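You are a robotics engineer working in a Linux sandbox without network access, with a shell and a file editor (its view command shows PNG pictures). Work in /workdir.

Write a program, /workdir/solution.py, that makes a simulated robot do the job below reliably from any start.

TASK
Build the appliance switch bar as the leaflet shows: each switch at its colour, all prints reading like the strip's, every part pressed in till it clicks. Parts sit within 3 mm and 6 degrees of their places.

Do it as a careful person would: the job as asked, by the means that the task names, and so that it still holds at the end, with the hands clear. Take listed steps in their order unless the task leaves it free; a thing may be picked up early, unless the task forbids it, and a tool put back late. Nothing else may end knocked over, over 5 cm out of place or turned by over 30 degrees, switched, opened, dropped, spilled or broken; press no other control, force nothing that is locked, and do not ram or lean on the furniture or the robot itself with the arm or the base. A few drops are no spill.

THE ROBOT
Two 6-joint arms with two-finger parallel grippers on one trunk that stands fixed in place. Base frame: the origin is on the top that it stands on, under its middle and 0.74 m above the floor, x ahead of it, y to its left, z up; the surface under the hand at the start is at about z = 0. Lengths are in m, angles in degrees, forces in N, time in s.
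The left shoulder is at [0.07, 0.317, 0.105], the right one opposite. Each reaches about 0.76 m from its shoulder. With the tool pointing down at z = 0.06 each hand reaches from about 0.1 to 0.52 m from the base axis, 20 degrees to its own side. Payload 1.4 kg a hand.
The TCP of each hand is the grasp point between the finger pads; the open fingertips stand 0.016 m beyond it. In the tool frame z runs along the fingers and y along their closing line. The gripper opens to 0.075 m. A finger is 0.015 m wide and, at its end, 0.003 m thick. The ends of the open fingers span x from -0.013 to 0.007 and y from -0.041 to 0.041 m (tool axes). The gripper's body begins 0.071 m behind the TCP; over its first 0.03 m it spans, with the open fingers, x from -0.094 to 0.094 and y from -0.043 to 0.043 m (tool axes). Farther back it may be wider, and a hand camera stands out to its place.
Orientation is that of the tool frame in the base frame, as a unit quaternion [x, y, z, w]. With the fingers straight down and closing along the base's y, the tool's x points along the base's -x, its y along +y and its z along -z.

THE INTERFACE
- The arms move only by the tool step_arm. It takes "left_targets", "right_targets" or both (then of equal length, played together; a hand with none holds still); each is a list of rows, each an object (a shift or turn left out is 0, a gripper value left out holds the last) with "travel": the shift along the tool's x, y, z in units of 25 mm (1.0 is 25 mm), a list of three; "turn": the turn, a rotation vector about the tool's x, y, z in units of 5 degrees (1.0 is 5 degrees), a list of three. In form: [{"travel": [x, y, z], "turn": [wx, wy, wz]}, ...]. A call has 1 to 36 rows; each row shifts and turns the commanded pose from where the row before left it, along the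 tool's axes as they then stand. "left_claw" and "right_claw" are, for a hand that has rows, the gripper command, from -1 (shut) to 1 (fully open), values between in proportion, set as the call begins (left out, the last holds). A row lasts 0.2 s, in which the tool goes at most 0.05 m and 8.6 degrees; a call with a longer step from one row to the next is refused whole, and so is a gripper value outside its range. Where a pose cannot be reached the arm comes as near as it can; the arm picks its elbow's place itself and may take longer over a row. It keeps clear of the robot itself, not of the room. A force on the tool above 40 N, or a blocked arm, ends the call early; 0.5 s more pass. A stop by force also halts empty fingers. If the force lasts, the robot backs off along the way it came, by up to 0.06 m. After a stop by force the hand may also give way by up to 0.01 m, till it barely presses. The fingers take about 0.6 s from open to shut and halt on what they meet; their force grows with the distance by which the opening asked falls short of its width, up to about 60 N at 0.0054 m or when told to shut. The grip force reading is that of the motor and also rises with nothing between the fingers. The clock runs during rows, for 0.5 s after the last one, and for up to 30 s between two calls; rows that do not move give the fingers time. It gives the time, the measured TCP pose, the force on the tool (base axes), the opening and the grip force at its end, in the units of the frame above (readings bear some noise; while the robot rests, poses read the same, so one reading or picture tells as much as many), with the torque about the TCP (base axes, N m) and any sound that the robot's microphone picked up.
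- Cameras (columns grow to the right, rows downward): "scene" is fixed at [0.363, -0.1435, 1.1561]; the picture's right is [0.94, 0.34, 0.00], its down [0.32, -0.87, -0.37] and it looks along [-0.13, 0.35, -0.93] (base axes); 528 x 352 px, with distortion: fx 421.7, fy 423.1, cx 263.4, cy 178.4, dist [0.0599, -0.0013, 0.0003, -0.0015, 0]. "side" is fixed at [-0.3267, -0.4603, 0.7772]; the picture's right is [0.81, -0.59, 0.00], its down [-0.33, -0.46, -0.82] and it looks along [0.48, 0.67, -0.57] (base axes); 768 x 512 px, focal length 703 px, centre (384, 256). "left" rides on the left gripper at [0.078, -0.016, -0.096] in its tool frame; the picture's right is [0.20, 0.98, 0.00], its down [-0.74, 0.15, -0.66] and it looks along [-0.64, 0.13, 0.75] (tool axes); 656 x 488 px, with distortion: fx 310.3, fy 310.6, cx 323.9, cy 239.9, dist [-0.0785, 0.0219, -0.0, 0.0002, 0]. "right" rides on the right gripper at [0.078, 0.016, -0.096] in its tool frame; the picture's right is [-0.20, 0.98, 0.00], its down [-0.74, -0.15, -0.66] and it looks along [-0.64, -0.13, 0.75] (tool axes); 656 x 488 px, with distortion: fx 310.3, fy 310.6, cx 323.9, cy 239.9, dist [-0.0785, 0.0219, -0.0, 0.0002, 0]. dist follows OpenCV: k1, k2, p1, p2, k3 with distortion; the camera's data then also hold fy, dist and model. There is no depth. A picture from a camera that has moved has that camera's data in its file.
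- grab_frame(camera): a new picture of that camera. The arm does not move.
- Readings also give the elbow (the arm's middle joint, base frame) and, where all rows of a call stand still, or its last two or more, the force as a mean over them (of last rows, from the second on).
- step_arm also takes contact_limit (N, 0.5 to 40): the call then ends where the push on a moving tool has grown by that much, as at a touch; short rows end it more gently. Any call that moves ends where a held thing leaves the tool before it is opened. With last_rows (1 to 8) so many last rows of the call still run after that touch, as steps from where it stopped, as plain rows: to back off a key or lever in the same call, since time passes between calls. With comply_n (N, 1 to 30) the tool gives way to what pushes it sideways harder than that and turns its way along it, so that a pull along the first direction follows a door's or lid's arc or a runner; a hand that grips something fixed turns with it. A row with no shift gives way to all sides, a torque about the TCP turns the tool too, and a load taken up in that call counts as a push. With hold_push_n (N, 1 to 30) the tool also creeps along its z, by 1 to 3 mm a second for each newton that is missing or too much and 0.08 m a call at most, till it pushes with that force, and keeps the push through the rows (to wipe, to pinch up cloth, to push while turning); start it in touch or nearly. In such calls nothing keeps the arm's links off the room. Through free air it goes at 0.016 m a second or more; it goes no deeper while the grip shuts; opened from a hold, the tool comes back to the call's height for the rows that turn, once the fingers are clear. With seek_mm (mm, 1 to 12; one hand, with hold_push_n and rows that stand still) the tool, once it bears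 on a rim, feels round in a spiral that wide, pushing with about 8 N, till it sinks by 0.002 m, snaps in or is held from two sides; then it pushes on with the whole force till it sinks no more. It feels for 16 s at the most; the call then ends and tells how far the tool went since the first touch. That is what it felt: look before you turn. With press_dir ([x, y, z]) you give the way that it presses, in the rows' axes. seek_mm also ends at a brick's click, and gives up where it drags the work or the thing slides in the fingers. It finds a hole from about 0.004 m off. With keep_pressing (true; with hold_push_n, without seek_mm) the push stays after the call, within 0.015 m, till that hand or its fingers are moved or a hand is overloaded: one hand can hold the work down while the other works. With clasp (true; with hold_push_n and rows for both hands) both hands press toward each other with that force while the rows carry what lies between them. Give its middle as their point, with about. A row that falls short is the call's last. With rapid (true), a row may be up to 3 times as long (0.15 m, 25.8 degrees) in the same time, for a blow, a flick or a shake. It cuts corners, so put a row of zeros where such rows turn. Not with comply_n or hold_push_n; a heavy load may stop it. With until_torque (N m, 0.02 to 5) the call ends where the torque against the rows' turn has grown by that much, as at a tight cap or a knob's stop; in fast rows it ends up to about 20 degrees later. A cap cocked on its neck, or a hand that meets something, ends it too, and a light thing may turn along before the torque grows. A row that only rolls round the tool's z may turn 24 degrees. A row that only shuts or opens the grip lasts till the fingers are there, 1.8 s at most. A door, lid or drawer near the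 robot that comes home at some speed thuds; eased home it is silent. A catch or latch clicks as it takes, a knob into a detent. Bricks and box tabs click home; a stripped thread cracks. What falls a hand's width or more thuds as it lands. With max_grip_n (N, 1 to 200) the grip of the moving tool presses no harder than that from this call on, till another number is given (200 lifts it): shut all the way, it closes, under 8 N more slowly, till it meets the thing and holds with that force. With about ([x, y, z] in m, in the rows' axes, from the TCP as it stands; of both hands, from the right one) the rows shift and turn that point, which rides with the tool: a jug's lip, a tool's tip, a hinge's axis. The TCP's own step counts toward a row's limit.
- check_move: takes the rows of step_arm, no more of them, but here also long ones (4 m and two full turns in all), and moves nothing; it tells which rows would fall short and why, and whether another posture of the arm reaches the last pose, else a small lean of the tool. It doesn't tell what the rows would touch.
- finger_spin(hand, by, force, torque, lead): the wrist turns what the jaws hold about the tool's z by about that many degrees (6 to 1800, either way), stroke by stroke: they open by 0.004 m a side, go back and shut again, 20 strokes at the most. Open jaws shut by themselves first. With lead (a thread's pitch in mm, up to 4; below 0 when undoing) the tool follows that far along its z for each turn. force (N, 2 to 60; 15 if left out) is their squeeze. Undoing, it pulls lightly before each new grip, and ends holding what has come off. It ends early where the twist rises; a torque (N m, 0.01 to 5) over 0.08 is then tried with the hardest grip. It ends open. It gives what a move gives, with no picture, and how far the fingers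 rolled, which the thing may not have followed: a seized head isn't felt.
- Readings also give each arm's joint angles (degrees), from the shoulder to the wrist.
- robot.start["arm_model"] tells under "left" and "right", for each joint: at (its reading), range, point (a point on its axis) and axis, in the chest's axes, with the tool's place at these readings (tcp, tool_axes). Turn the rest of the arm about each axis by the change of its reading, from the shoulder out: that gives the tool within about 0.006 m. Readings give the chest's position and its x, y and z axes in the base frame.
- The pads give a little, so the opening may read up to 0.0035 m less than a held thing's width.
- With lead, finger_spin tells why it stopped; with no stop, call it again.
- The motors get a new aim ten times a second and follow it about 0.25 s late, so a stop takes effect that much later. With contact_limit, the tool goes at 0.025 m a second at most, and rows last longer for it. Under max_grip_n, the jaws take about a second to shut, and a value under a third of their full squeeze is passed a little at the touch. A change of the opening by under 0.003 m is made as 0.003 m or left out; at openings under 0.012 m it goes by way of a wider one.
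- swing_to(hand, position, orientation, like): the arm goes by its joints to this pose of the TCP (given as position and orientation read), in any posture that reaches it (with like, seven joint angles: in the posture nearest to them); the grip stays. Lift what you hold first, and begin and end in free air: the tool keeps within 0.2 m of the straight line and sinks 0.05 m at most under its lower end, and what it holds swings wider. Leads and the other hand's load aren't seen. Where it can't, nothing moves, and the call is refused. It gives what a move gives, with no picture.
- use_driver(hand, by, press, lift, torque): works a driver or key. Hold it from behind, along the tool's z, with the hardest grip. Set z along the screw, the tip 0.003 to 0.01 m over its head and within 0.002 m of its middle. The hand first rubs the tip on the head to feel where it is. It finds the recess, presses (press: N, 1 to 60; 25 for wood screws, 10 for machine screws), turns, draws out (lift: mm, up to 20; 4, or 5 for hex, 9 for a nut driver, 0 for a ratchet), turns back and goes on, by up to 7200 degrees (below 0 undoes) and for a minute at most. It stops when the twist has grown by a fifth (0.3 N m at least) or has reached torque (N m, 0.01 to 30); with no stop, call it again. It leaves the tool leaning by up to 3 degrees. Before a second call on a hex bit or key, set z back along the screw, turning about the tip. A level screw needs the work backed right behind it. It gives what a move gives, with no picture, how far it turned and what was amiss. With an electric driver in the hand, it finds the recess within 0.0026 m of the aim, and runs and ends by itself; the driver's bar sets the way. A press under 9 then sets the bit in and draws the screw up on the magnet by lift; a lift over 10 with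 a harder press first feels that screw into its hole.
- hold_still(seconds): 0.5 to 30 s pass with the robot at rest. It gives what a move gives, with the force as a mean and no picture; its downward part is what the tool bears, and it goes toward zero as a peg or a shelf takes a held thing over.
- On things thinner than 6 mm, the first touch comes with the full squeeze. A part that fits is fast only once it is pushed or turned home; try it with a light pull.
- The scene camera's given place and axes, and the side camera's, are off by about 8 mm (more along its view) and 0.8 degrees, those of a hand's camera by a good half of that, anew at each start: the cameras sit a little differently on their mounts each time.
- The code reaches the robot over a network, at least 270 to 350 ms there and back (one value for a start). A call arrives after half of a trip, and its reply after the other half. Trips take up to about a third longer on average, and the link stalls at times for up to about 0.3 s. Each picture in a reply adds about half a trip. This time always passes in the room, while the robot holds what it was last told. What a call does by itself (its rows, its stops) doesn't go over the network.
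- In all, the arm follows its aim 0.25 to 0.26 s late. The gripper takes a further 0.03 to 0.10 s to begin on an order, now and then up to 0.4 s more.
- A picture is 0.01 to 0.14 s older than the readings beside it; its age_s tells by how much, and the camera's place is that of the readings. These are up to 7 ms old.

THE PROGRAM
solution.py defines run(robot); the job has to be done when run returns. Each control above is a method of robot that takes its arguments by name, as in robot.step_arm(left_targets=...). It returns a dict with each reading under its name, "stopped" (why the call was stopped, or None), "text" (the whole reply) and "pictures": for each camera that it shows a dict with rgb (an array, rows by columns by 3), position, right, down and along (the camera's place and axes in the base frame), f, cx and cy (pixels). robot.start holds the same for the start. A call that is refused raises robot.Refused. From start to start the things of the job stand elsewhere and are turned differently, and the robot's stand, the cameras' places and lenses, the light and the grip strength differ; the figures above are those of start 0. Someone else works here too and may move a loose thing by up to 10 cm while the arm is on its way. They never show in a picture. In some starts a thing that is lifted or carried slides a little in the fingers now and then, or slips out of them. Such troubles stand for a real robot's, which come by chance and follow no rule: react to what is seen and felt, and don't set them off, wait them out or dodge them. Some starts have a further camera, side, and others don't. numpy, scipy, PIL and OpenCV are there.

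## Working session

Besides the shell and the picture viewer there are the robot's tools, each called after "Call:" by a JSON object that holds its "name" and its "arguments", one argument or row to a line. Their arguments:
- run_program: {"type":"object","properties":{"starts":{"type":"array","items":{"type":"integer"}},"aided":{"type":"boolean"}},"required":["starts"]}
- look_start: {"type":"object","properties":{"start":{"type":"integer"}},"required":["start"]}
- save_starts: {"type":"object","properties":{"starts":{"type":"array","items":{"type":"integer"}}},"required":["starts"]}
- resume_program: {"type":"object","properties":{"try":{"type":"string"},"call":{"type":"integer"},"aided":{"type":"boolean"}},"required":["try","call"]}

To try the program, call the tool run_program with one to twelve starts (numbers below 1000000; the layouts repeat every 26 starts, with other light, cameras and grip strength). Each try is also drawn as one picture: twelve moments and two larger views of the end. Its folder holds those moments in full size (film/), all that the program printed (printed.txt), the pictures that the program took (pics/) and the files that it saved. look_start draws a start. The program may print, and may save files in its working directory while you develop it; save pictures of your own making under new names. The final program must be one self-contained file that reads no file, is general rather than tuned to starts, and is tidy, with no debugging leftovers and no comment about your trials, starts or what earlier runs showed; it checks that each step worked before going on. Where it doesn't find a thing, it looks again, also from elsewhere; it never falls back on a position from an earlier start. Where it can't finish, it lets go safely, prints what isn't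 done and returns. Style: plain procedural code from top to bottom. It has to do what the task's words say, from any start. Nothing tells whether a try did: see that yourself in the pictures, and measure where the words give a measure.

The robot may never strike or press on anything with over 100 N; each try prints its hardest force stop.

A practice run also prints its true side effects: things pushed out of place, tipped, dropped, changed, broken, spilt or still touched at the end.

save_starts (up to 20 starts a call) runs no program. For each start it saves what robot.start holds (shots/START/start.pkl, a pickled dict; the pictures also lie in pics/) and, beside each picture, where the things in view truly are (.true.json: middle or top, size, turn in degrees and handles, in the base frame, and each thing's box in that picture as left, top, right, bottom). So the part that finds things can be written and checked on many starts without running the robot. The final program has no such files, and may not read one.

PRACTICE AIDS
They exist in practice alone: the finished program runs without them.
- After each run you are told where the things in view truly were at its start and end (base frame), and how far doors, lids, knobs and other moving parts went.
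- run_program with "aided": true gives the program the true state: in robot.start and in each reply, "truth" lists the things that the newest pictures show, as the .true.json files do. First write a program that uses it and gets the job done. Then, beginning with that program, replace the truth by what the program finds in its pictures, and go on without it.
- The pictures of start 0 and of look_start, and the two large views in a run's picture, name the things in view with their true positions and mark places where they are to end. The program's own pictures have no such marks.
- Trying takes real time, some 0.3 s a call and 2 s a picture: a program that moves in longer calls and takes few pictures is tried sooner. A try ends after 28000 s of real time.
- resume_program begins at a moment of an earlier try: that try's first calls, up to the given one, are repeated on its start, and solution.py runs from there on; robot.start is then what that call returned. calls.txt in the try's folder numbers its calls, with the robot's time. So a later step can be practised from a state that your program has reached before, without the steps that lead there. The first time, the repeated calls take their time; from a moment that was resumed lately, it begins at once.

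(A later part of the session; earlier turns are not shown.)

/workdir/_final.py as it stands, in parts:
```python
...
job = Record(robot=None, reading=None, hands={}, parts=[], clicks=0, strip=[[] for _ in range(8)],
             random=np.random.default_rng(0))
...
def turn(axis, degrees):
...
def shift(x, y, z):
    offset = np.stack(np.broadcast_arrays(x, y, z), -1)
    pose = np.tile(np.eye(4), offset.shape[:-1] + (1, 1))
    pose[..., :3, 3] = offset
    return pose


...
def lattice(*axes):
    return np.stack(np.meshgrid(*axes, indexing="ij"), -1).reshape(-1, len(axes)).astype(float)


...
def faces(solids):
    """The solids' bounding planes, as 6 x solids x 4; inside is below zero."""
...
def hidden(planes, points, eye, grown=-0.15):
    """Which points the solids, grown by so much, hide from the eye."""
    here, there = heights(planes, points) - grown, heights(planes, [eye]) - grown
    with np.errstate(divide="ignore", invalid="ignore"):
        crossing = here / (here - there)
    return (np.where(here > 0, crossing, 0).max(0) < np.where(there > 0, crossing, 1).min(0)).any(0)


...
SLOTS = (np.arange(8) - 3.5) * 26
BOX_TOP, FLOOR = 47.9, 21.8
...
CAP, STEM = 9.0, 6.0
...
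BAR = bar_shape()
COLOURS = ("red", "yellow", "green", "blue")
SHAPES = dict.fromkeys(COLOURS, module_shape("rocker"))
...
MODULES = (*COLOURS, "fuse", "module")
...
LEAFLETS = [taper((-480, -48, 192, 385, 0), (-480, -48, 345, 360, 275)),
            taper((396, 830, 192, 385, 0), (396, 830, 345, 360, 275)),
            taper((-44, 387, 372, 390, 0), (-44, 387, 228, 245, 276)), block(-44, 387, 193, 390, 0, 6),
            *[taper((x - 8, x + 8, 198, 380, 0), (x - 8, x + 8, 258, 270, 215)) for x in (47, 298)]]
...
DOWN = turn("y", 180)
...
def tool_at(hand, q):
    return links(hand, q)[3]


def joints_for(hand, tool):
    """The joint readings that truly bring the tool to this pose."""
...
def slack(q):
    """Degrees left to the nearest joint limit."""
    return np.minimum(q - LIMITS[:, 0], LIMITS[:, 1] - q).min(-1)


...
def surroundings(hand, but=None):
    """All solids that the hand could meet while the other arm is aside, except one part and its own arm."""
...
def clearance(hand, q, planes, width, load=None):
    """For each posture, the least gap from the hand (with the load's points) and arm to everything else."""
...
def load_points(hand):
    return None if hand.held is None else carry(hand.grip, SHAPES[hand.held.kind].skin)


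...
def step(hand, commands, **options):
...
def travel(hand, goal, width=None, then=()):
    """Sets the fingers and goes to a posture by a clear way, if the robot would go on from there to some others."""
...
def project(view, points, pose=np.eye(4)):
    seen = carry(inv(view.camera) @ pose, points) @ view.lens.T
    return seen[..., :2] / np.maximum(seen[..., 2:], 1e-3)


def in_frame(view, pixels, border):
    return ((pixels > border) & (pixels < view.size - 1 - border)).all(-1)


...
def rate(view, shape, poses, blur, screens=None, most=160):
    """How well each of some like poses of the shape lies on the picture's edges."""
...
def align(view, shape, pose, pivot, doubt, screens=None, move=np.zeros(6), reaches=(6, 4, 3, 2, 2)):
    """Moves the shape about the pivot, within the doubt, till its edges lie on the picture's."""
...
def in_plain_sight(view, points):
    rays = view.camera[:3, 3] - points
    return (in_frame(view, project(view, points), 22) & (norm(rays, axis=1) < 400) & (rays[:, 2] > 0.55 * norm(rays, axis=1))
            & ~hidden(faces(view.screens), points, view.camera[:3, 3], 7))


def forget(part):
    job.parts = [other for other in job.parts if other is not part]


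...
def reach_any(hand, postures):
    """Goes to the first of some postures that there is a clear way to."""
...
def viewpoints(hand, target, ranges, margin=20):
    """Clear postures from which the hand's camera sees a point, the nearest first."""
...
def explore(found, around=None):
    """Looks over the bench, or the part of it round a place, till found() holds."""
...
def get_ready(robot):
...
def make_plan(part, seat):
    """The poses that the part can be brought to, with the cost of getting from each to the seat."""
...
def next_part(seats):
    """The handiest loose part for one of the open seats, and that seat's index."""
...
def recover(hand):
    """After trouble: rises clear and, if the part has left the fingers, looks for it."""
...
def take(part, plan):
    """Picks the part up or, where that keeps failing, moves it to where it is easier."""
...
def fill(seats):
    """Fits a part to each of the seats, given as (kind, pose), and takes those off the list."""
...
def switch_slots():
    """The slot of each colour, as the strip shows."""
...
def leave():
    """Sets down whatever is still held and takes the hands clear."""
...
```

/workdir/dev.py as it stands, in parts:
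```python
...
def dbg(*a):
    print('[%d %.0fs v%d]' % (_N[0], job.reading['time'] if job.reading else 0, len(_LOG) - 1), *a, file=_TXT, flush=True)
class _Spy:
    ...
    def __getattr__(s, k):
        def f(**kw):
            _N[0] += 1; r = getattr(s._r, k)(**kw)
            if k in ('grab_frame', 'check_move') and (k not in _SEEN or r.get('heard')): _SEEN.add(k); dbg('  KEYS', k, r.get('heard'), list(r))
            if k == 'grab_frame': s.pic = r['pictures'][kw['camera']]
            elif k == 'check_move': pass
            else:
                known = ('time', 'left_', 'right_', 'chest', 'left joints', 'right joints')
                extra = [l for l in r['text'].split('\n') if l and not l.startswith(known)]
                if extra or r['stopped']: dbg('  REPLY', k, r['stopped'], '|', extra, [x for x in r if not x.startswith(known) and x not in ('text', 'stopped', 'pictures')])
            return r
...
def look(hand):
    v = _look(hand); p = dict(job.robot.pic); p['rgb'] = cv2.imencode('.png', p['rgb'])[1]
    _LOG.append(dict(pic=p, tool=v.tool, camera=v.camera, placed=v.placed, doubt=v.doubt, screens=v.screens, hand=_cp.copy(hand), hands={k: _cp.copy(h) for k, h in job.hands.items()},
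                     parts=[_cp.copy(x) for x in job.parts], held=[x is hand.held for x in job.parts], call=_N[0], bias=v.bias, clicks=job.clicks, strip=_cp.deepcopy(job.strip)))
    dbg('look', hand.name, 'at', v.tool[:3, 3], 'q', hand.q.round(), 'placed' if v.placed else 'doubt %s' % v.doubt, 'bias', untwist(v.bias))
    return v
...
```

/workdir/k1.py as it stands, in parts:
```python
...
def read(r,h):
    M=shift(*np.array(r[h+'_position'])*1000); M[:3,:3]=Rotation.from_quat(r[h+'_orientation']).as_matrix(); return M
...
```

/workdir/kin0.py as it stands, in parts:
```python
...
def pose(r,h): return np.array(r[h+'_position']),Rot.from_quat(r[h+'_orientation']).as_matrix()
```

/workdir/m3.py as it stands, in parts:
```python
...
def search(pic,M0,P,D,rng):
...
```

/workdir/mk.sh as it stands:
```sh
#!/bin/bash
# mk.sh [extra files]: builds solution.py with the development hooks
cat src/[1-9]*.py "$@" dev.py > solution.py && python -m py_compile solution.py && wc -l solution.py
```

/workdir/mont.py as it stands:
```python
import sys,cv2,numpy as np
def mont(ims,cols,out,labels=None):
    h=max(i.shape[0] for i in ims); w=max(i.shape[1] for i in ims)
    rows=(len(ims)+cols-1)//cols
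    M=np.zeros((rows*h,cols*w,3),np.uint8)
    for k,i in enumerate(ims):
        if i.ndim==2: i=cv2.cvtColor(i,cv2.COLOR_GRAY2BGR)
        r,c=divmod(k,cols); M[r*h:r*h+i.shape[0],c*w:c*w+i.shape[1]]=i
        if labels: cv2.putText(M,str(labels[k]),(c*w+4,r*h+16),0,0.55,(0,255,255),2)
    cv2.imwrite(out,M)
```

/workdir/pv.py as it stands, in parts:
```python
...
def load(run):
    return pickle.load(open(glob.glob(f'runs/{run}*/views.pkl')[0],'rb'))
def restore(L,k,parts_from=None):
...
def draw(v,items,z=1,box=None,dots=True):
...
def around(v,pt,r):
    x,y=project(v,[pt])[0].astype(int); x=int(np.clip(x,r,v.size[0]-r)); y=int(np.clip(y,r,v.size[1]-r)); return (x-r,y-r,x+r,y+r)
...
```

View /workdir/v/a.png

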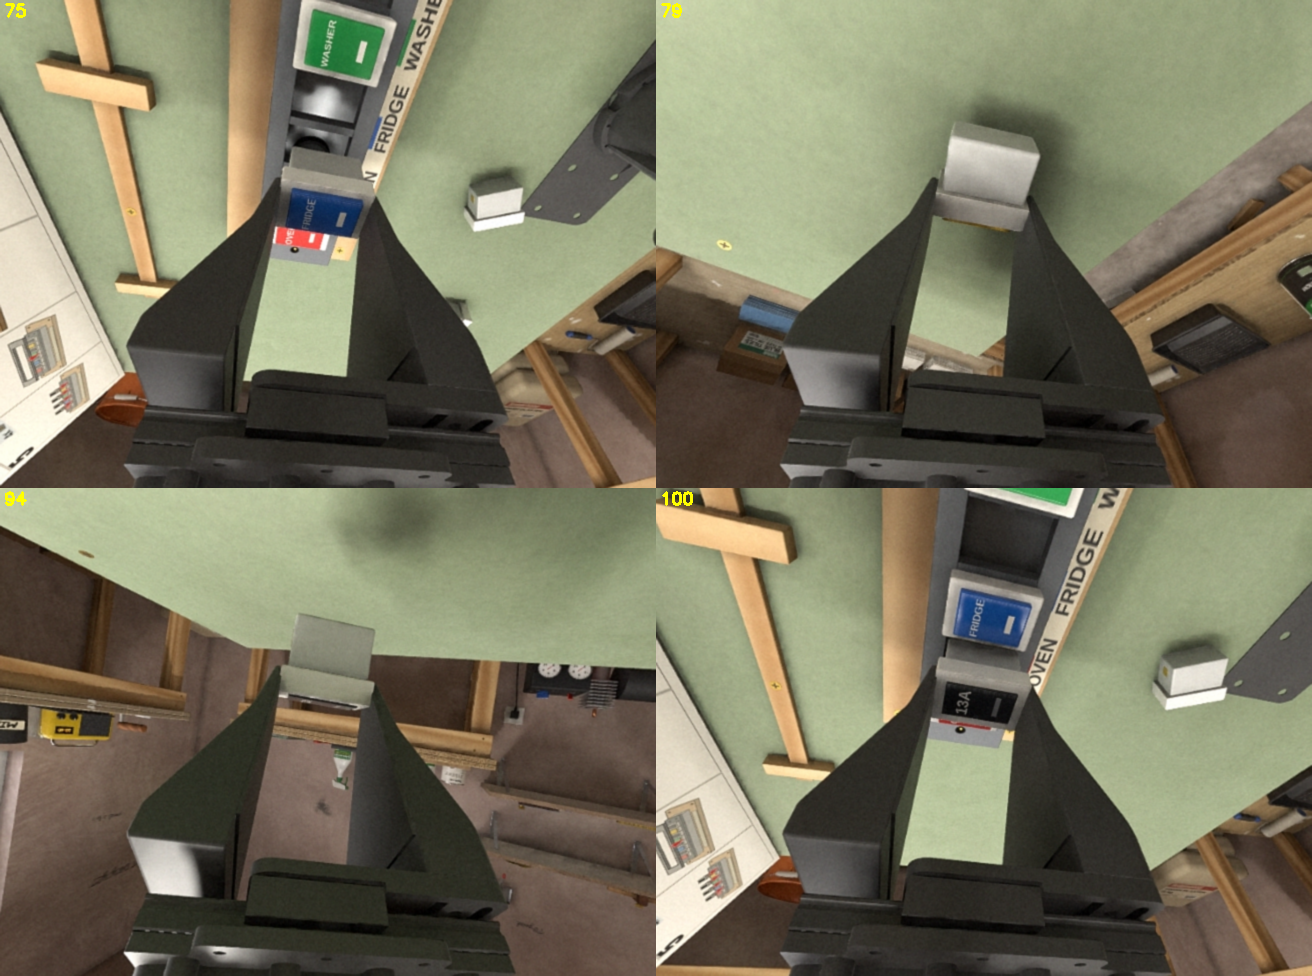

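```bash
cd /workdir; cat > d1.py <<'E'

def drop_somewhere(hand, rnd, used, where):
    part = hand.held
    for _ in range(12):
        n = 400
        if where == 'bar': p = rnd.uniform((-150, -50, 95), (150, 50, 135), (n, 3))
        elif where == 'rack': p = rnd.uniform((-260, 110, 50), (260, 160, 110), (n, 3))
        else: p = rnd.uniform((-330, -150, 40), (330, 60, 110), (n, 3)); p = p[np.abs(p[:, 0]) > 220]
        if used: p = p[np.min([norm(p[:, :2] - u[:2], axis=1) for u in used], 0) > 55]
        if not len(p): continue
        tools = shift(*p.T) @ turn('z', rnd.uniform(0, 360, len(p))) @ turn('y', rnd.uniform(-40, 40, len(p)) * (abs(hand.grip[2, 2]) < .85)) @ DOWN
        q = joints_for(hand, tools); q = q[slack(q) > 5]
        if not len(q): continue
        q = q[clearance(hand, q, faces(surroundings(hand)), 75, load_points(hand)) > 8]
        if not len(q): continue
        try: travel(hand, q[0])
        except Trouble as t: dbg('no', t); continue
        way = rnd.normal(0, 12, 3) * (1, 1, 0); way = inv(hand.command)[:3, :3] @ way
        at = (tool_at(hand, hand.q) @ hand.grip)[:3, 3]
        cs = [hand.command @ shift(*way * k / 2) for k in range(4)]
        step(hand, cs, **{hand.name + '_claw': 1.0}); hand.anchored = False
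        dbg('DROP', part.kind, where, at); used.append(at)
        kind = part.kind; forget(part); hand.held = None
        step(hand, [np.eye(4)] * 4)
        tried = []
        for k in range(3):
            q = viewpoints(hand, (*at[:2], 40), (170, 210))
            if not len(q): break
            novelty = np.min([norm(q - old, axis=1) for old in tried], 0) if tried else -norm(q[:, 4:], axis=1)
            reach_any(hand, q[np.argsort(0.2 * norm(q - hand.q, axis=1) - np.minimum(novelty, 70))]); tried.append(hand.q)
            look(hand); _LOG[-1].update(drop=(kind, where, at, len(used)), truth=job.robot.truth)
        return

def run(robot):
    get_ready(robot)
    rnd = np.random.default_rng(int(abs(job.hands['left'].stand[0, 3]) * 1000)); used = []
    explore(lambda: len(job.parts) >= 12)
    slots, top = switch_slots(), BOX_TOP + 8.8
    def drop(kinds, where):
        for _ in range(4):
            try:
                f = next_part([(k, shift(0, 0, top)) for k in kinds])
                if f is None: return
                part = f[1]; seat = shift(60, 0, FLOOR) if part.kind == 'grommet' else shift(13, 0, top)
                take(part, make_plan(part, seat))
                for hand in job.hands.values():
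                    if hand.held is part: return drop_somewhere(hand, rnd, used, where)
            except Trouble as t:
                dbg('TROUBLE', t)
                for hand in job.hands.values():
                    if hand.held is not None or np.abs(hand.q - hand.aside).max() > 5: recover(hand)
    globals()['notice_'] = notice
    drop(['grommet'], 'bench'); drop(['grommet'], 'bar')
    fill([("grid", shift(0, 0, BOX_TOP + 0.6))])
    fill([(colour, shift(SLOTS[slot], 0, top)) for colour, slot in zip(COLOURS, slots)][:2])
    for where in ('bar', 'rack', 'bar', 'bar', 'rack', 'bar'):
        drop(MODULES, where)
    leave()
E
python - <<'E'
s=open('dev.py').read()
if 's.truth' not in s:
    s=s.replace("if k == 'grab_frame': s.pic = r['pictures'][kw['camera']]","if k == 'grab_frame': s.pic = r['pictures'][kw['camera']]; s.truth = r.get('truth')")
    open('dev.py','w').write(s)
E
./mk.sh d1.py
```

```text
1811 solution.py
```

Call:
{"name": "run_program", "arguments": {
  "starts": [0,2,7,9,17,18],
  "aided": true
}}

```text
start 0: the program ran to its end; ended at 738 s after 386 calls; force stops 0; side effects: none; picture: runs/030_start0/film.png
truly, at the start (base frame, m): cable grommet middle [0.185, 0.033, 0.008], turned 79.0 degrees; cable grommet middle [0.432, -0.024, 0.008], turned 90.0 degrees; grid frame middle [0.42, 0.465, 0.017], turned -90.0 degrees; red oven switch module middle [0.191, 0.104, 0.012], turned -147.0 degrees; blue fridge switch module middle [0.323, 0.581, 0.012], turned 138.0 degrees; green washer switch module middle [0.203, 0.317, 0.012], turned 142.0 degrees; yellow hood switch module middle [0.181, 0.491, 0.012], turned 23.0 degrees; fuse module middle [0.257, 0.553, 0.012], turned -120.0 degrees; fuse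 module middle [0.4, 0.696, 0.012], turned 71.0 degrees; fuse module middle [0.306, -0.003, 0.012], turned 74.0 degrees; fuse module middle [0.442, 0.626, 0.012], turned -115.0 degrees; clip-on face plate middle [0.42, 0.155, 0.017], turned -90.0 degrees; red tap valve middle [0.415, -0.25, 0.035], turned -90.0 degrees; cross handle middle [0.33, -0.265, 0.007], turned -100.0 degrees; blue tap valve middle [0.415, -0.18, 0.035], turned -90.0 degrees; spout bush middle [0.33, -0.175, 0.011], turned -90.0 degrees
truly, at the end (base frame, m): cable grommet middle [0.246, 0.05, 0.008], turned -16.0 degrees; cable grommet middle [0.379, 0.258, 0.01], turned 35.0 degrees; grid frame middle [0.285, 0.31, 0.053], turned -90.0 degrees; red oven switch module middle [0.285, 0.401, 0.053], turned -90.0 degrees; blue fridge switch module middle [0.382, 0.316, 0.012], turned -69.0 degrees; green washer switch module middle [0.171, 0.299, 0.018], turned -117.0 degrees; yellow hood switch module middle [0.285, 0.245, 0.053], turned -90.0 degrees; fuse module middle [0.475, 0.338, 0.014], turned -51.0 degrees; fuse module middle [0.133, 0.372, 0.018], turned 174.0 degrees; fuse module middle [0.129, 0.235, 0.017], turned -90.0 degrees; fuse module middle [0.419, 0.102, 0.018], turned -178.0 degrees; clip-on face plate middle [0.42, 0.154, 0.017], turned -90.0 degrees; pillar base ring middle [0.245, -0.275, 0.004], turned -90.0 degrees; cross handle middle [0.33, -0.265, 0.007], turned -100.0 degrees; blue index button middle [0.245, -0.2, 0.008], turned -90.0 degrees; spout bush middle [0.33, -0.175, 0.011], turned -90.0 degrees

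start 2: the program ran to its end; ended at 792 s after 413 calls; force stops 0; side effects: none; picture: runs/030_start2/film.png
truly, at the start (base frame, m): cable grommet middle [0.419, -0.044, 0.008], turned 18.0 degrees; cable grommet middle [0.204, 0.244, 0.008], turned -14.0 degrees; grid frame middle [0.42, 0.465, 0.017], turned -90.0 degrees; red oven switch module middle [0.338, 0.13, 0.012], turned 166.0 degrees; blue fridge switch module middle [0.341, 0.672, 0.012], turned 82.0 degrees; green washer switch module middle [0.36, 0.293, 0.012], turned -1.0 degrees; yellow hood switch module middle [0.135, 0.545, 0.012], turned -68.0 degrees; fuse module middle [0.254, 0.635, 0.012], turned 158.0 degrees; fuse module middle [0.268, 0.52, 0.012], turned 73.0 degrees; fuse module middle [0.089, 0.153, 0.012], turned -4.0 degrees; fuse module middle [0.338, 0.562, 0.012], turned -152.0 degrees; clip-on face plate middle [0.42, 0.155, 0.017], turned -90.0 degrees; red tap valve middle [0.415, -0.25, 0.035], turned -90.0 degrees; cross handle middle [0.33, -0.265, 0.007], turned -100.0 degrees; blue tap valve middle [0.415, -0.18, 0.035], turned -90.0 degrees; spout bush middle [0.33, -0.175, 0.011], turned -90.0 degrees
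truly, at the end (base frame, m): cable grommet middle [0.219, 0.407, 0.013], turned -142.0 degrees; cable grommet middle [0.214, 0.513, 0.008], turned -49.0 degrees; grid frame middle [0.285, 0.31, 0.053], turned -90.0 degrees; red oven switch module middle [0.285, 0.401, 0.053], turned -90.0 degrees; blue fridge switch module middle [0.341, 0.672, 0.012], turned 82.0 degrees; green washer switch module middle [0.446, 0.42, 0.018], turned 87.0 degrees; yellow hood switch module middle [0.285, 0.245, 0.053], turned -90.0 degrees; fuse module middle [0.386, 0.445, 0.012], turned 163.0 degrees; fuse module middle [0.361, 0.2, 0.017], turned 176.0 degrees; fuse module middle [0.089, 0.153, 0.012], turned -4.0 degrees; fuse module middle [0.269, 0.336, 0.074], turned 132.0 degrees; clip-on face plate middle [0.423, 0.155, 0.017], turned -92.0 degrees; pillar base ring middle [0.245, -0.275, 0.004], turned -90.0 degrees; cross handle middle [0.33, -0.265, 0.007], turned -100.0 degrees; blue index button middle [0.245, -0.2, 0.008], turned -90.0 degrees; spout bush middle [0.33, -0.175, 0.011], turned -90.0 degrees

start 7: the program ran to its end; ended at 658 s after 350 calls; force stops 0; side effects: none; picture: runs/030_start7/film.png
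truly, at the start (base frame, m): cable grommet middle [0.212, 0.182, 0.008], turned 98.0 degrees; cable grommet middle [0.082, 0.097, 0.008], turned -16.0 degrees; grid frame middle [0.42, 0.465, 0.017], turned -90.0 degrees; red oven switch module middle [0.359, -0.028, 0.012], turned -122.0 degrees; blue fridge switch module middle [0.268, 0.696, 0.012], turned -44.0 degrees; green washer switch module middle [0.368, 0.645, 0.012], turned -81.0 degrees; yellow hood switch module middle [0.132, 0.685, 0.012], turned 159.0 degrees; fuse module middle [0.337, 0.533, 0.012], turned 155.0 degrees; fuse module middle [0.188, 0.408, 0.012], turned 46.0 degrees; fuse module middle [0.366, 0.247, 0.012], turned 103.0 degrees; fuse module middle [0.157, 0.578, 0.012], turned 134.0 degrees; clip-on face plate middle [0.42, 0.155, 0.017], turned -90.0 degrees; red tap valve middle [0.415, -0.25, 0.035], turned -90.0 degrees; cross handle middle [0.33, -0.265, 0.007], turned -100.0 degrees; blue tap valve middle [0.415, -0.18, 0.035], turned -90.0 degrees; spout bush middle [0.33, -0.175, 0.011], turned -90.0 degrees
truly, at the end (base frame, m): cable grommet middle [0.193, 0.558, 0.008], turned 154.0 degrees; cable grommet middle [0.216, 0.376, 0.011], turned 123.0 degrees; grid frame middle [0.285, 0.31, 0.053], turned -90.0 degrees; red oven switch module middle [0.285, 0.401, 0.053], turned -90.0 degrees; blue fridge switch module middle [0.268, 0.696, 0.012], turned -44.0 degrees; green washer switch module middle [0.368, 0.645, 0.012], turned -81.0 degrees; yellow hood switch module middle [0.285, 0.245, 0.053], turned -90.0 degrees; fuse module middle [0.281, -0.086, 0.018], turned 34.0 degrees; fuse module middle [0.419, 0.197, 0.024], turned 169.0 degrees; fuse module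 middle [0.118, 0.374, 0.012], turned 83.0 degrees; fuse module middle [0.143, 0.283, 0.012], turned -35.0 degrees; clip-on face plate middle [0.42, 0.155, 0.017], turned -90.0 degrees; pillar base ring middle [0.245, -0.275, 0.004], turned -90.0 degrees; cross handle middle [0.33, -0.265, 0.007], turned -100.0 degrees; blue index button middle [0.245, -0.2, 0.008], turned -90.0 degrees; spout bush middle [0.33, -0.175, 0.011], turned -90.0 degrees

start 9: the program ran to its end; ended at 1166 s after 583 calls; force stops 0; side effects: none; picture: runs/030_start9/film.png
truly, at the start (base frame, m): cable grommet middle [0.187, 0.005, 0.008], turned -140.0 degrees; cable grommet middle [0.416, -0.024, 0.008], turned -14.0 degrees; grid frame middle [0.42, 0.465, 0.017], turned -90.0 degrees; red oven switch module middle [0.137, 0.09, 0.012], turned 72.0 degrees; blue fridge switch module middle [0.332, 0.513, 0.012], turned 110.0 degrees; green washer switch module middle [0.09, 0.486, 0.012], turned 33.0 degrees; yellow hood switch module middle [0.302, 0.719, 0.012], turned -141.0 degrees; fuse module middle [0.203, 0.276, 0.012], turned -129.0 degrees; fuse module middle [0.277, 0.592, 0.012], turned 167.0 degrees; fuse module middle [0.298, 0.129, 0.012], turned 21.0 degrees; fuse module middle [0.208, 0.47, 0.012], turned 174.0 degrees; clip-on face plate middle [0.42, 0.155, 0.017], turned -90.0 degrees; red tap valve middle [0.415, -0.25, 0.035], turned -90.0 degrees; cross handle middle [0.33, -0.265, 0.007], turned -100.0 degrees; blue tap valve middle [0.415, -0.18, 0.035], turned -90.0 degrees; spout bush middle [0.33, -0.175, 0.011], turned -90.0 degrees
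truly, at the end (base frame, m): cable grommet middle [0.285, 0.032, 0.008], turned -131.0 degrees; cable grommet middle [0.275, 0.306, 0.03], turned -96.0 degrees; grid frame middle [0.285, 0.31, 0.053], turned -90.0 degrees; red oven switch module middle [0.285, 0.401, 0.053], turned -90.0 degrees; blue fridge switch module middle [0.37, 0.419, 0.018], turned -161.0 degrees; green washer switch module middle [0.385, 0.521, 0.012], turned -144.0 degrees; yellow hood switch module middle [0.285, 0.245, 0.053], turned -90.0 degrees; fuse module middle [0.132, 0.531, 0.012], turned -110.0 degrees; fuse module middle [0.4, 0.328, 0.015], turned 6.0 degrees; fuse module middle [0.187, 0.439, 0.012], turned -24.0 degrees; fuse module middle [0.107, 0.091, 0.018], turned -116.0 degrees; clip-on face plate middle [0.42, 0.155, 0.017], turned -90.0 degrees; pillar base ring middle [0.245, -0.275, 0.004], turned -90.0 degrees; cross handle middle [0.33, -0.265, 0.007], turned -100.0 degrees; blue index button middle [0.245, -0.2, 0.008], turned -90.0 degrees; spout bush middle [0.33, -0.175, 0.011], turned -90.0 degrees

start 17: the program ran to its end; ended at 842 s after 434 calls; force stops 0; side effects: none; picture: runs/030_start17/film.png
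truly, at the start (base frame, m): cable grommet middle [0.415, -0.299, 0.008], turned -47.0 degrees; cable grommet middle [0.191, -0.089, 0.008], turned 111.0 degrees; grid frame middle [0.42, 0.265, 0.017], turned -90.0 degrees; red oven switch module middle [0.339, -0.287, 0.012], turned -149.0 degrees; blue fridge switch module middle [0.294, 0.294, 0.012], turned 23.0 degrees; green washer switch module middle [0.167, 0.305, 0.012], turned -98.0 degrees; yellow hood switch module middle [0.428, 0.53, 0.012], turned -71.0 degrees; fuse module middle [0.144, 0.218, 0.012], turned -156.0 degrees; fuse module middle [0.135, 0.134, 0.012], turned 82.0 degrees; fuse module middle [0.279, -0.072, 0.012], turned 174.0 degrees; fuse module middle [0.262, 0.466, 0.012], turned 89.0 degrees; clip-on face plate middle [0.419, -0.05, 0.017], turned -91.0 degrees; blue tap valve middle [0.415, -0.38, 0.035], turned -90.0 degrees; spout bush middle [0.33, -0.375, 0.011], turned -90.0 degrees; valve shroud middle [0.255, -0.325, 0.017], turned -90.0 degrees; red tap valve middle [0.415, -0.45, 0.035], turned -90.0 degrees
truly, at the end (base frame, m): cable grommet middle [0.334, -0.249, 0.008], turned -139.0 degrees; cable grommet middle [0.178, 0.393, 0.011], turned -141.0 degrees; grid frame middle [0.285, 0.11, 0.053], turned -90.0 degrees; red oven switch module middle [0.285, 0.201, 0.053], turned -90.0 degrees; blue fridge switch module middle [-0.009, 0.132, 0.018], turned 88.0 degrees; green washer switch module middle [0.401, 0.313, 0.023], turned 58.0 degrees; yellow hood switch module middle [0.285, 0.045, 0.053], turned -90.0 degrees; fuse module middle [0.145, 0.067, 0.012], turned -144.0 degrees; fuse module middle [0.415, -0.12, 0.026], turned -179.0 degrees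; fuse module middle [0.426, 0.062, 0.033], turned -11.0 degrees; fuse module middle [0.122, 0.229, 0.018], turned -148.0 degrees; clip-on face plate middle [0.419, -0.05, 0.017], turned -91.0 degrees; valve shroud middle [0.255, -0.325, 0.017], turned -90.0 degrees; spout bush middle [0.33, -0.375, 0.011], turned -90.0 degrees; blue index button middle [0.245, -0.4, 0.008], turned -90.0 degrees; blue tap valve middle [0.415, -0.38, 0.035], turned -90.0 degrees

start 18: the program ran to its end; ended at 775 s after 405 calls; force stops 0; side effects: none; picture: runs/030_start18/film.png
truly, at the start (base frame, m): cable grommet middle [0.269, -0.035, 0.008], turned -57.0 degrees; cable grommet middle [0.327, 0.089, 0.008], turned -161.0 degrees; grid frame middle [0.42, 0.465, 0.017], turned -90.0 degrees; red oven switch module middle [0.259, 0.082, 0.012], turned 168.0 degrees; blue fridge switch module middle [0.337, 0.606, 0.012], turned 158.0 degrees; green washer switch module middle [0.284, 0.686, 0.012], turned -102.0 degrees; yellow hood switch module middle [0.275, 0.517, 0.012], turned 30.0 degrees; fuse module middle [0.139, 0.472, 0.012], turned 46.0 degrees; fuse module middle [0.414, 0.669, 0.012], turned -2.0 degrees; fuse module middle [0.363, -0.077, 0.012], turned 57.0 degrees; fuse module middle [0.251, 0.592, 0.012], turned 48.0 degrees; clip-on face plate middle [0.42, 0.155, 0.017], turned -90.0 degrees; red tap valve middle [0.415, -0.25, 0.035], turned -90.0 degrees; cross handle middle [0.33, -0.265, 0.007], turned -100.0 degrees; blue tap valve middle [0.415, -0.18, 0.035], turned -90.0 degrees; spout bush middle [0.33, -0.175, 0.011], turned -90.0 degrees
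truly, at the end (base frame, m): cable grommet middle [0.232, -0.079, 0.013], turned -63.0 degrees; cable grommet middle [0.152, 0.558, 0.008], turned -34.0 degrees; grid frame middle [0.285, 0.31, 0.053], turned -90.0 degrees; red oven switch module middle [0.285, 0.401, 0.053], turned -90.0 degrees; blue fridge switch module middle [0.083, 0.425, 0.012], turned -168.0 degrees; green washer switch module middle [0.421, 0.077, 0.028], turned -19.0 degrees; yellow hood switch module middle [0.285, 0.245, 0.053], turned -90.0 degrees; fuse module middle [0.462, 0.387, 0.017], turned -15.0 degrees; fuse module middle [0.414, 0.669, 0.012], turned -2.0 degrees; fuse module middle [0.363, -0.077, 0.012], turned 57.0 degrees; fuse module middle [0.166, 0.244, 0.018], turned 161.0 degrees; clip-on face plate middle [0.42, 0.155, 0.017], turned -90.0 degrees; pillar base ring middle [0.245, -0.275, 0.004], turned -90.0 degrees; cross handle middle [0.33, -0.265, 0.007], turned -100.0 degrees; blue index button middle [0.245, -0.2, 0.008], turned -90.0 degrees; spout bush middle [0.33, -0.175, 0.011], turned -90.0 degrees
```

```bash
cd /workdir; cat > d2.py <<'E'
from pv import *
import pv
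def drops(pattern='030'):
    out=[]
    for d in sorted(glob.glob(f'runs/{pattern}*')):
        L=pickle.load(open(d+'/views.pkl','rb'))
        for k,e in enumerate(L):
            if 'drop' in e: out.append((d[5:],L,k))
    return out
if __name__=='__main__':
    D=drops(); print(len(D)); name,L,k=D[4]; print(L[k]['drop']); print(L[k]['truth'][:3])
E
python d2.py; grep -h DROP runs/030*/dev.txt | wc -l
```

```text
144
('grommet', 'bar', array([91.02, 29.73, 94.6 ]), 2)
[{'name': 'cable grommet', 'centre': [0.246, 0.05, 0.008], 'size': [0.026, 0.026, 0.015], 'yaw': -16.0, 'tilt': 180, 'foot_top_z': [0.0, 0.015]}, {'name': 'cable grommet', 'centre': [0.378, 0.278, 0.011], 'size': [0.026, 0.026, 0.015], 'yaw': 52.0, 'tilt': 51, 'foot_top_z': [-0.007, 0.03]}, {'name': 'grid frame', 'centre': [0.42, 0.465, 0.017], 'size': [0.258, 0.054, 0.009], 'yaw': -90.0, 'tilt': 0, 'foot_top_z': [0.012, 0.021]}]
48
```

```bash
cd /workdir; cat >> d2.py <<'E'
E
cat > d3.py <<'E'
from d2 import *
D=drops()
def tobar(name,c):
    y0=110 if name.endswith('t17') else 310
    return np.array([y0-c[1]*1000,c[0]*1000-285,c[2]*1000])
import re,collections
cases=collections.OrderedDict()
for name,L,k in D: cases.setdefault((name,L[k]['drop'][3]),[]).append((L,k))
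ims=[];labels=[];table=[]
starts={}
for (name,n),vs in cases.items():
    kind,where,at,_=vs[0][0][vs[0][1]]['drop']
    known=starts.setdefault(name,[])
    L,k=vs[0]; old=[p.pose[:3,3] for p in L[k]['parts']]+[np.array([x,0,53.]) for x in (-91,65)]
    best=None
    for L,k in vs:
        for t in L[k]['truth'] or []:
            if ('grommet' in t['name'])!=(kind=='grommet') or not re.search('grommet|module',t['name']): continue
            c=tobar(name,t['centre'])
            if min(norm((c-o)[:2]) for o in old+known)<16 and c[2]<60: continue
            best=(t,c)
    if best is None: table.append((name,n,kind,where,None,None,[k for _,k in vs])); continue
    t,c=best; known.append(c)
    table.append((name,n,kind,where,c,t['tilt'],[k for _,k in vs]))
    sc=[]
    for L,k in vs:
        v=restore(L,k); px=project(v,[c])[0]
        sc.append((in_frame(v,px,30) and not hidden(faces(v.screens),[c],v.camera[:3,3],5)[0])*1000-norm(v.camera[:3,3]-c))
    L,k=vs[int(np.argmax(sc))]; v=restore(L,k)
    ims.append(draw(v,[],2,around(v,c,45))); labels.append('%s/%d t%d z%d'%(name[9:],n,t['tilt'],c[2]))
pickle.dump(table,open('droptab.pkl','wb'))
print(sum(t[4] is None for t in table),len(table))
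mont(ims,8,'v/a.png',labels)
E
python d3.py
```

```text
0 48
```

View /workdir/v/a.png

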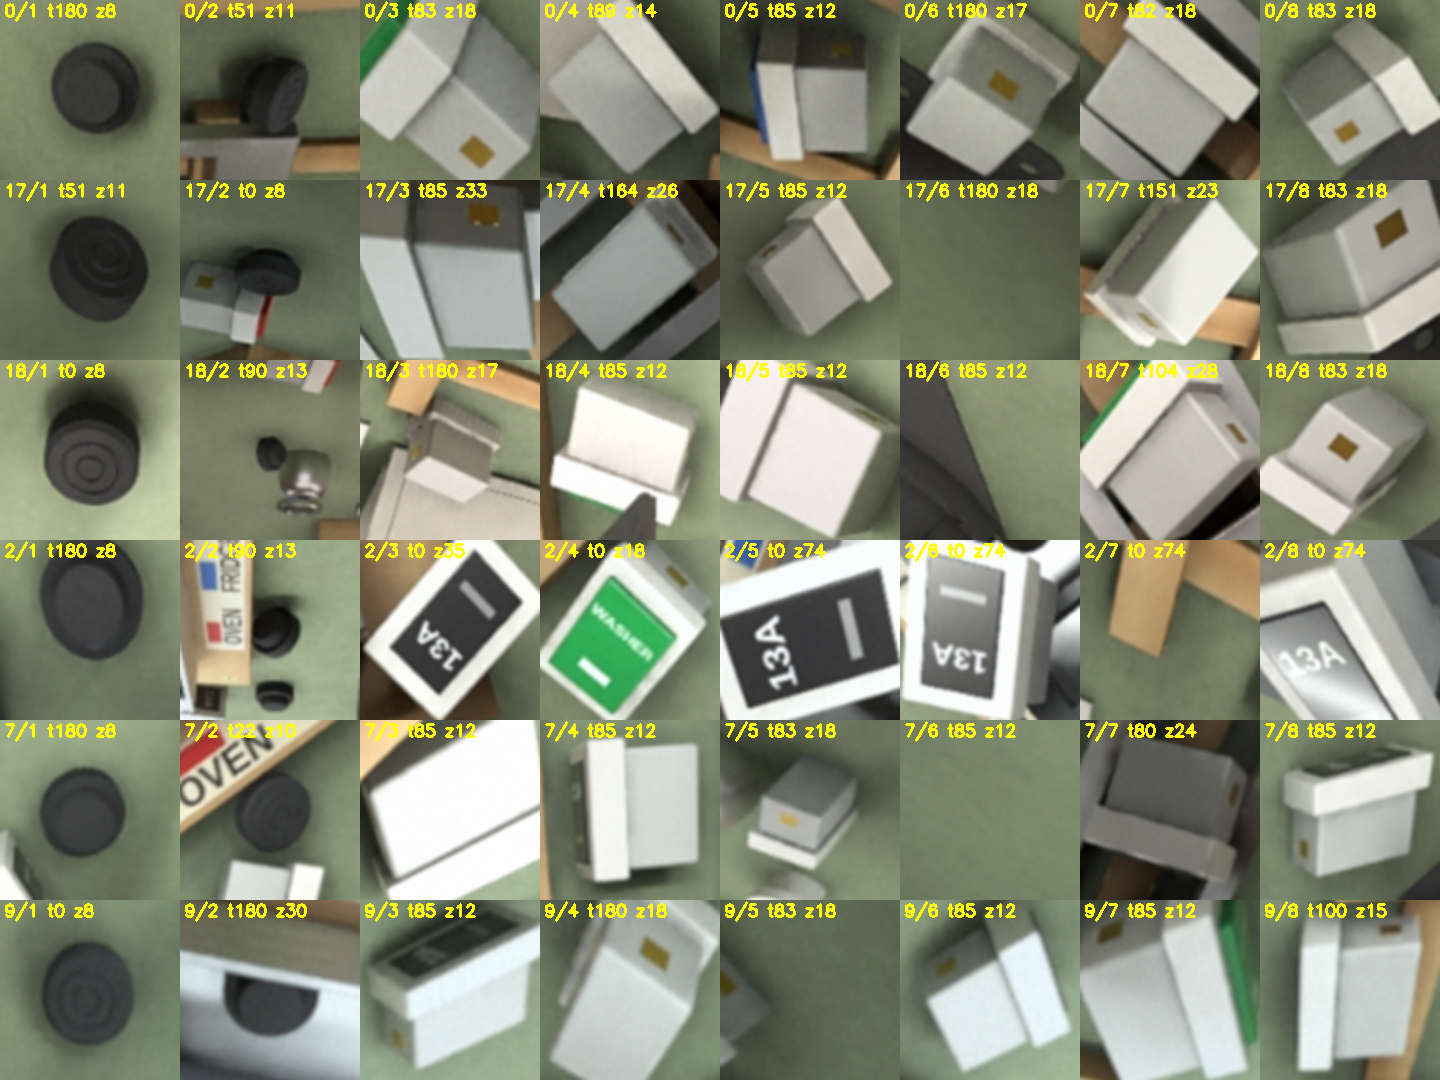

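```bash
cd /workdir; cat > d4.py <<'E'
from d2 import *
import time,re
def tobar(name,c):
    y0=110 if name.endswith('t17') else 310
    return np.array([y0-c[1]*1000,c[0]*1000-285,c[2]*1000])
def samples(what):
    out=[]
    for name,L,k in drops():
        v=restore(L,k)
        for t in L[k]['truth'] or []:
            if what in t['name']:
                c=tobar(name,t['centre'])
                if in_plain_sight(v,c[None])[0] and not hidden(faces([*BAR.solids,*LEAFLETS]),[c],v.camera[:3,3])[0]: out.append((name,L,k,c,t['tilt'],t['name']))
    return out
RESTS=[shift(0,0,STEM+0.4),shift(0,0,CAP)@turn('y',180),shift(0,0,9.95)@turn('y',51),shift(0,0,12.8)@turn('y',90)]
_ve=visible_edges
def ve(view,shape,pose,screens=None):
    pts,nn=_ve(view,shape,pose,screens)
    if shape is SHAPES['grommet'] and len(pts):
        eye=(inv(pose)@view.camera)[:3,3]
        m=~hidden(shape.planes,eye+1.5*(pts-eye),eye,-0.5); return pts[m],nn[m]
    return pts,nn
def scores(v,c):
    out=[]
    off=lattice(np.arange(-9,10,2),np.arange(-9,10,2)); off=off[np.argsort(norm(off,axis=1))]+c[:2]
    scr=faces([*v.screens,*BAR.solids])
    for rest in RESTS:
        found=[]
        for a in range(0,360 if abs(rest[2,2])<.9 else 1,20):
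            P=shift(*off.T,0)@turn('z',a)@rest; s=rate(v,SHAPES['grommet'],P,3,most=70); found.append((s.max(),P[s.argmax()]))
        found.sort(key=lambda g:-g[0])
        rs=[align(v,SHAPES['grommet'],p,shift(*p[:3,3]),np.hypot((4,4,1,1,1,8),v.doubt),scr) for _,p in found[:3]]
        out.append(max(r.score for r in rs))
    return np.array(out)
if __name__=='__main__':
    import pv
    S=[s for s in samples('grommet') if s[3][2]<15]
    g=pv.__dict__
    for name,L,k,c,tilt,_ in sorted(S,key=lambda s:s[4])[::2]:
        v=restore(L,k); g['visible_edges']=_ve; a=scores(v,c); g['visible_edges']=ve; b=scores(v,c)
        r=v.camera[:3,3]-c
        print(name[9:],k,'tilt',tilt,'d %.0f el %.0f'%(norm(r),np.degrees(np.arcsin(r[2]/norm(r)))),a,b,a.argmax(),b.argmax())
E
OMP_NUM_THREADS=1 python d4.py
```

```text
17 72 tilt 0 d 254 el 52 [0.43 0.51 0.49 0.38] [0.86 0.58 0.81 0.62] 1 0
18 22 tilt 0 d 194 el 53 [0.86 0.42 0.49 0.4 ] [0.88 0.49 0.62 0.49] 0 0
18 70 tilt 0 d 278 el 55 [0.84 0.42 0.56 0.41] [0.84 0.52 0.81 0.51] 0 0
9 17 tilt 0 d 199 el 75 [0.57 0.4  0.43 0.31] [0.9  0.45 0.57 0.47] 0 0
9 18 tilt 0 d 293 el 38 [0.71 0.42 0.48 0.43] [0.92 0.55 0.71 0.64] 0 0
9 114 tilt 0 d 298 el 42 [0.71 0.62 0.53 0.6 ] [0.9  0.73 0.68 0.9 ] 0 0
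0 78 tilt 20 d 315 el 46 [0.48 0.47 0.5  0.5 ] [0.7  0.58 0.61 0.65] 2 0
0 63 tilt 21 d 250 el 44 [0.45 0.38 0.49 0.45] [0.55 0.51 0.76 0.64] 2 2
0 67 tilt 21 d 276 el 43 [0.55 0.48 0.54 0.55] [0.59 0.6  0.7  0.71] 3 3
7 50 tilt 22 d 257 el 68 [0.44 0.25 0.39 0.36] [0.53 0.5  0.57 0.45] 0 2
0 24 tilt 51 d 235 el 47 [0.23 0.33 0.8  0.53] [0.34 0.34 0.86 0.63] 2 2
0 51 tilt 51 d 307 el 47 [0.37 0.34 0.71 0.53] [0.54 0.45 0.85 0.65] 2 2
0 53 tilt 51 d 287 el 56 [0.35 0.26 0.71 0.41] [0.37 0.39 0.71 0.47] 2 2
0 57 tilt 51 d 252 el 69 [0.47 0.49 0.72 0.34] [0.62 0.67 0.84 0.64] 2 2
17 18 tilt 51 d 193 el 76 [0.41 0.27 0.73 0.33] [0.5  0.43 0.88 0.36] 2 2
17 20 tilt 51 d 198 el 71 [0.37 0.37 0.79 0.48] [0.5  0.53 0.84 0.65] 2 2
7 73 tilt 51 d 194 el 76 [0.41 0.35 0.64 0.32] [0.46 0.56 0.69 0.41] 2 2
7 75 tilt 51 d 235 el 50 [0.4  0.34 0.81 0.35] [0.58 0.46 0.85 0.47] 2 2
2 80 tilt 90 d 279 el 57 [0.36 0.39 0.36 0.86] [0.51 0.53 0.51 0.85] 3 3
0 20 tilt 180 d 238 el 74 [0.49 0.7  0.54 0.32] [0.89 0.93 0.68 0.44] 1 1
0 67 tilt 180 d 242 el 52 [0.63 0.69 0.41 0.44] [0.98 0.94 0.64 0.6 ] 1 0
0 69 tilt 180 d 270 el 35 [0.48 0.67 0.51 0.41] [0.65 0.92 0.6  0.7 ] 1 1
2 20 tilt 180 d 194 el 80 [0.48 0.63 0.35 0.39] [0.86 0.81 0.54 0.38] 1 0
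2 69 tilt 180 d 299 el 53 [0.67 0.78 0.53 0.4 ] [0.95 0.79 0.78 0.49] 1 0
2 88 tilt 180 d 254 el 52 [0.66 0.84 0.4  0.38] [0.8  0.84 0.49 0.53] 1 1
7 19 tilt 180 d 208 el 67 [0.56 0.74 0.51 0.4 ] [0.77 0.92 0.78 0.53] 1 1
7 23 tilt 180 d 328 el 34 [0.74 0.86 0.5  0.49] [0.79 0.8  0.68 0.59] 1 1
```

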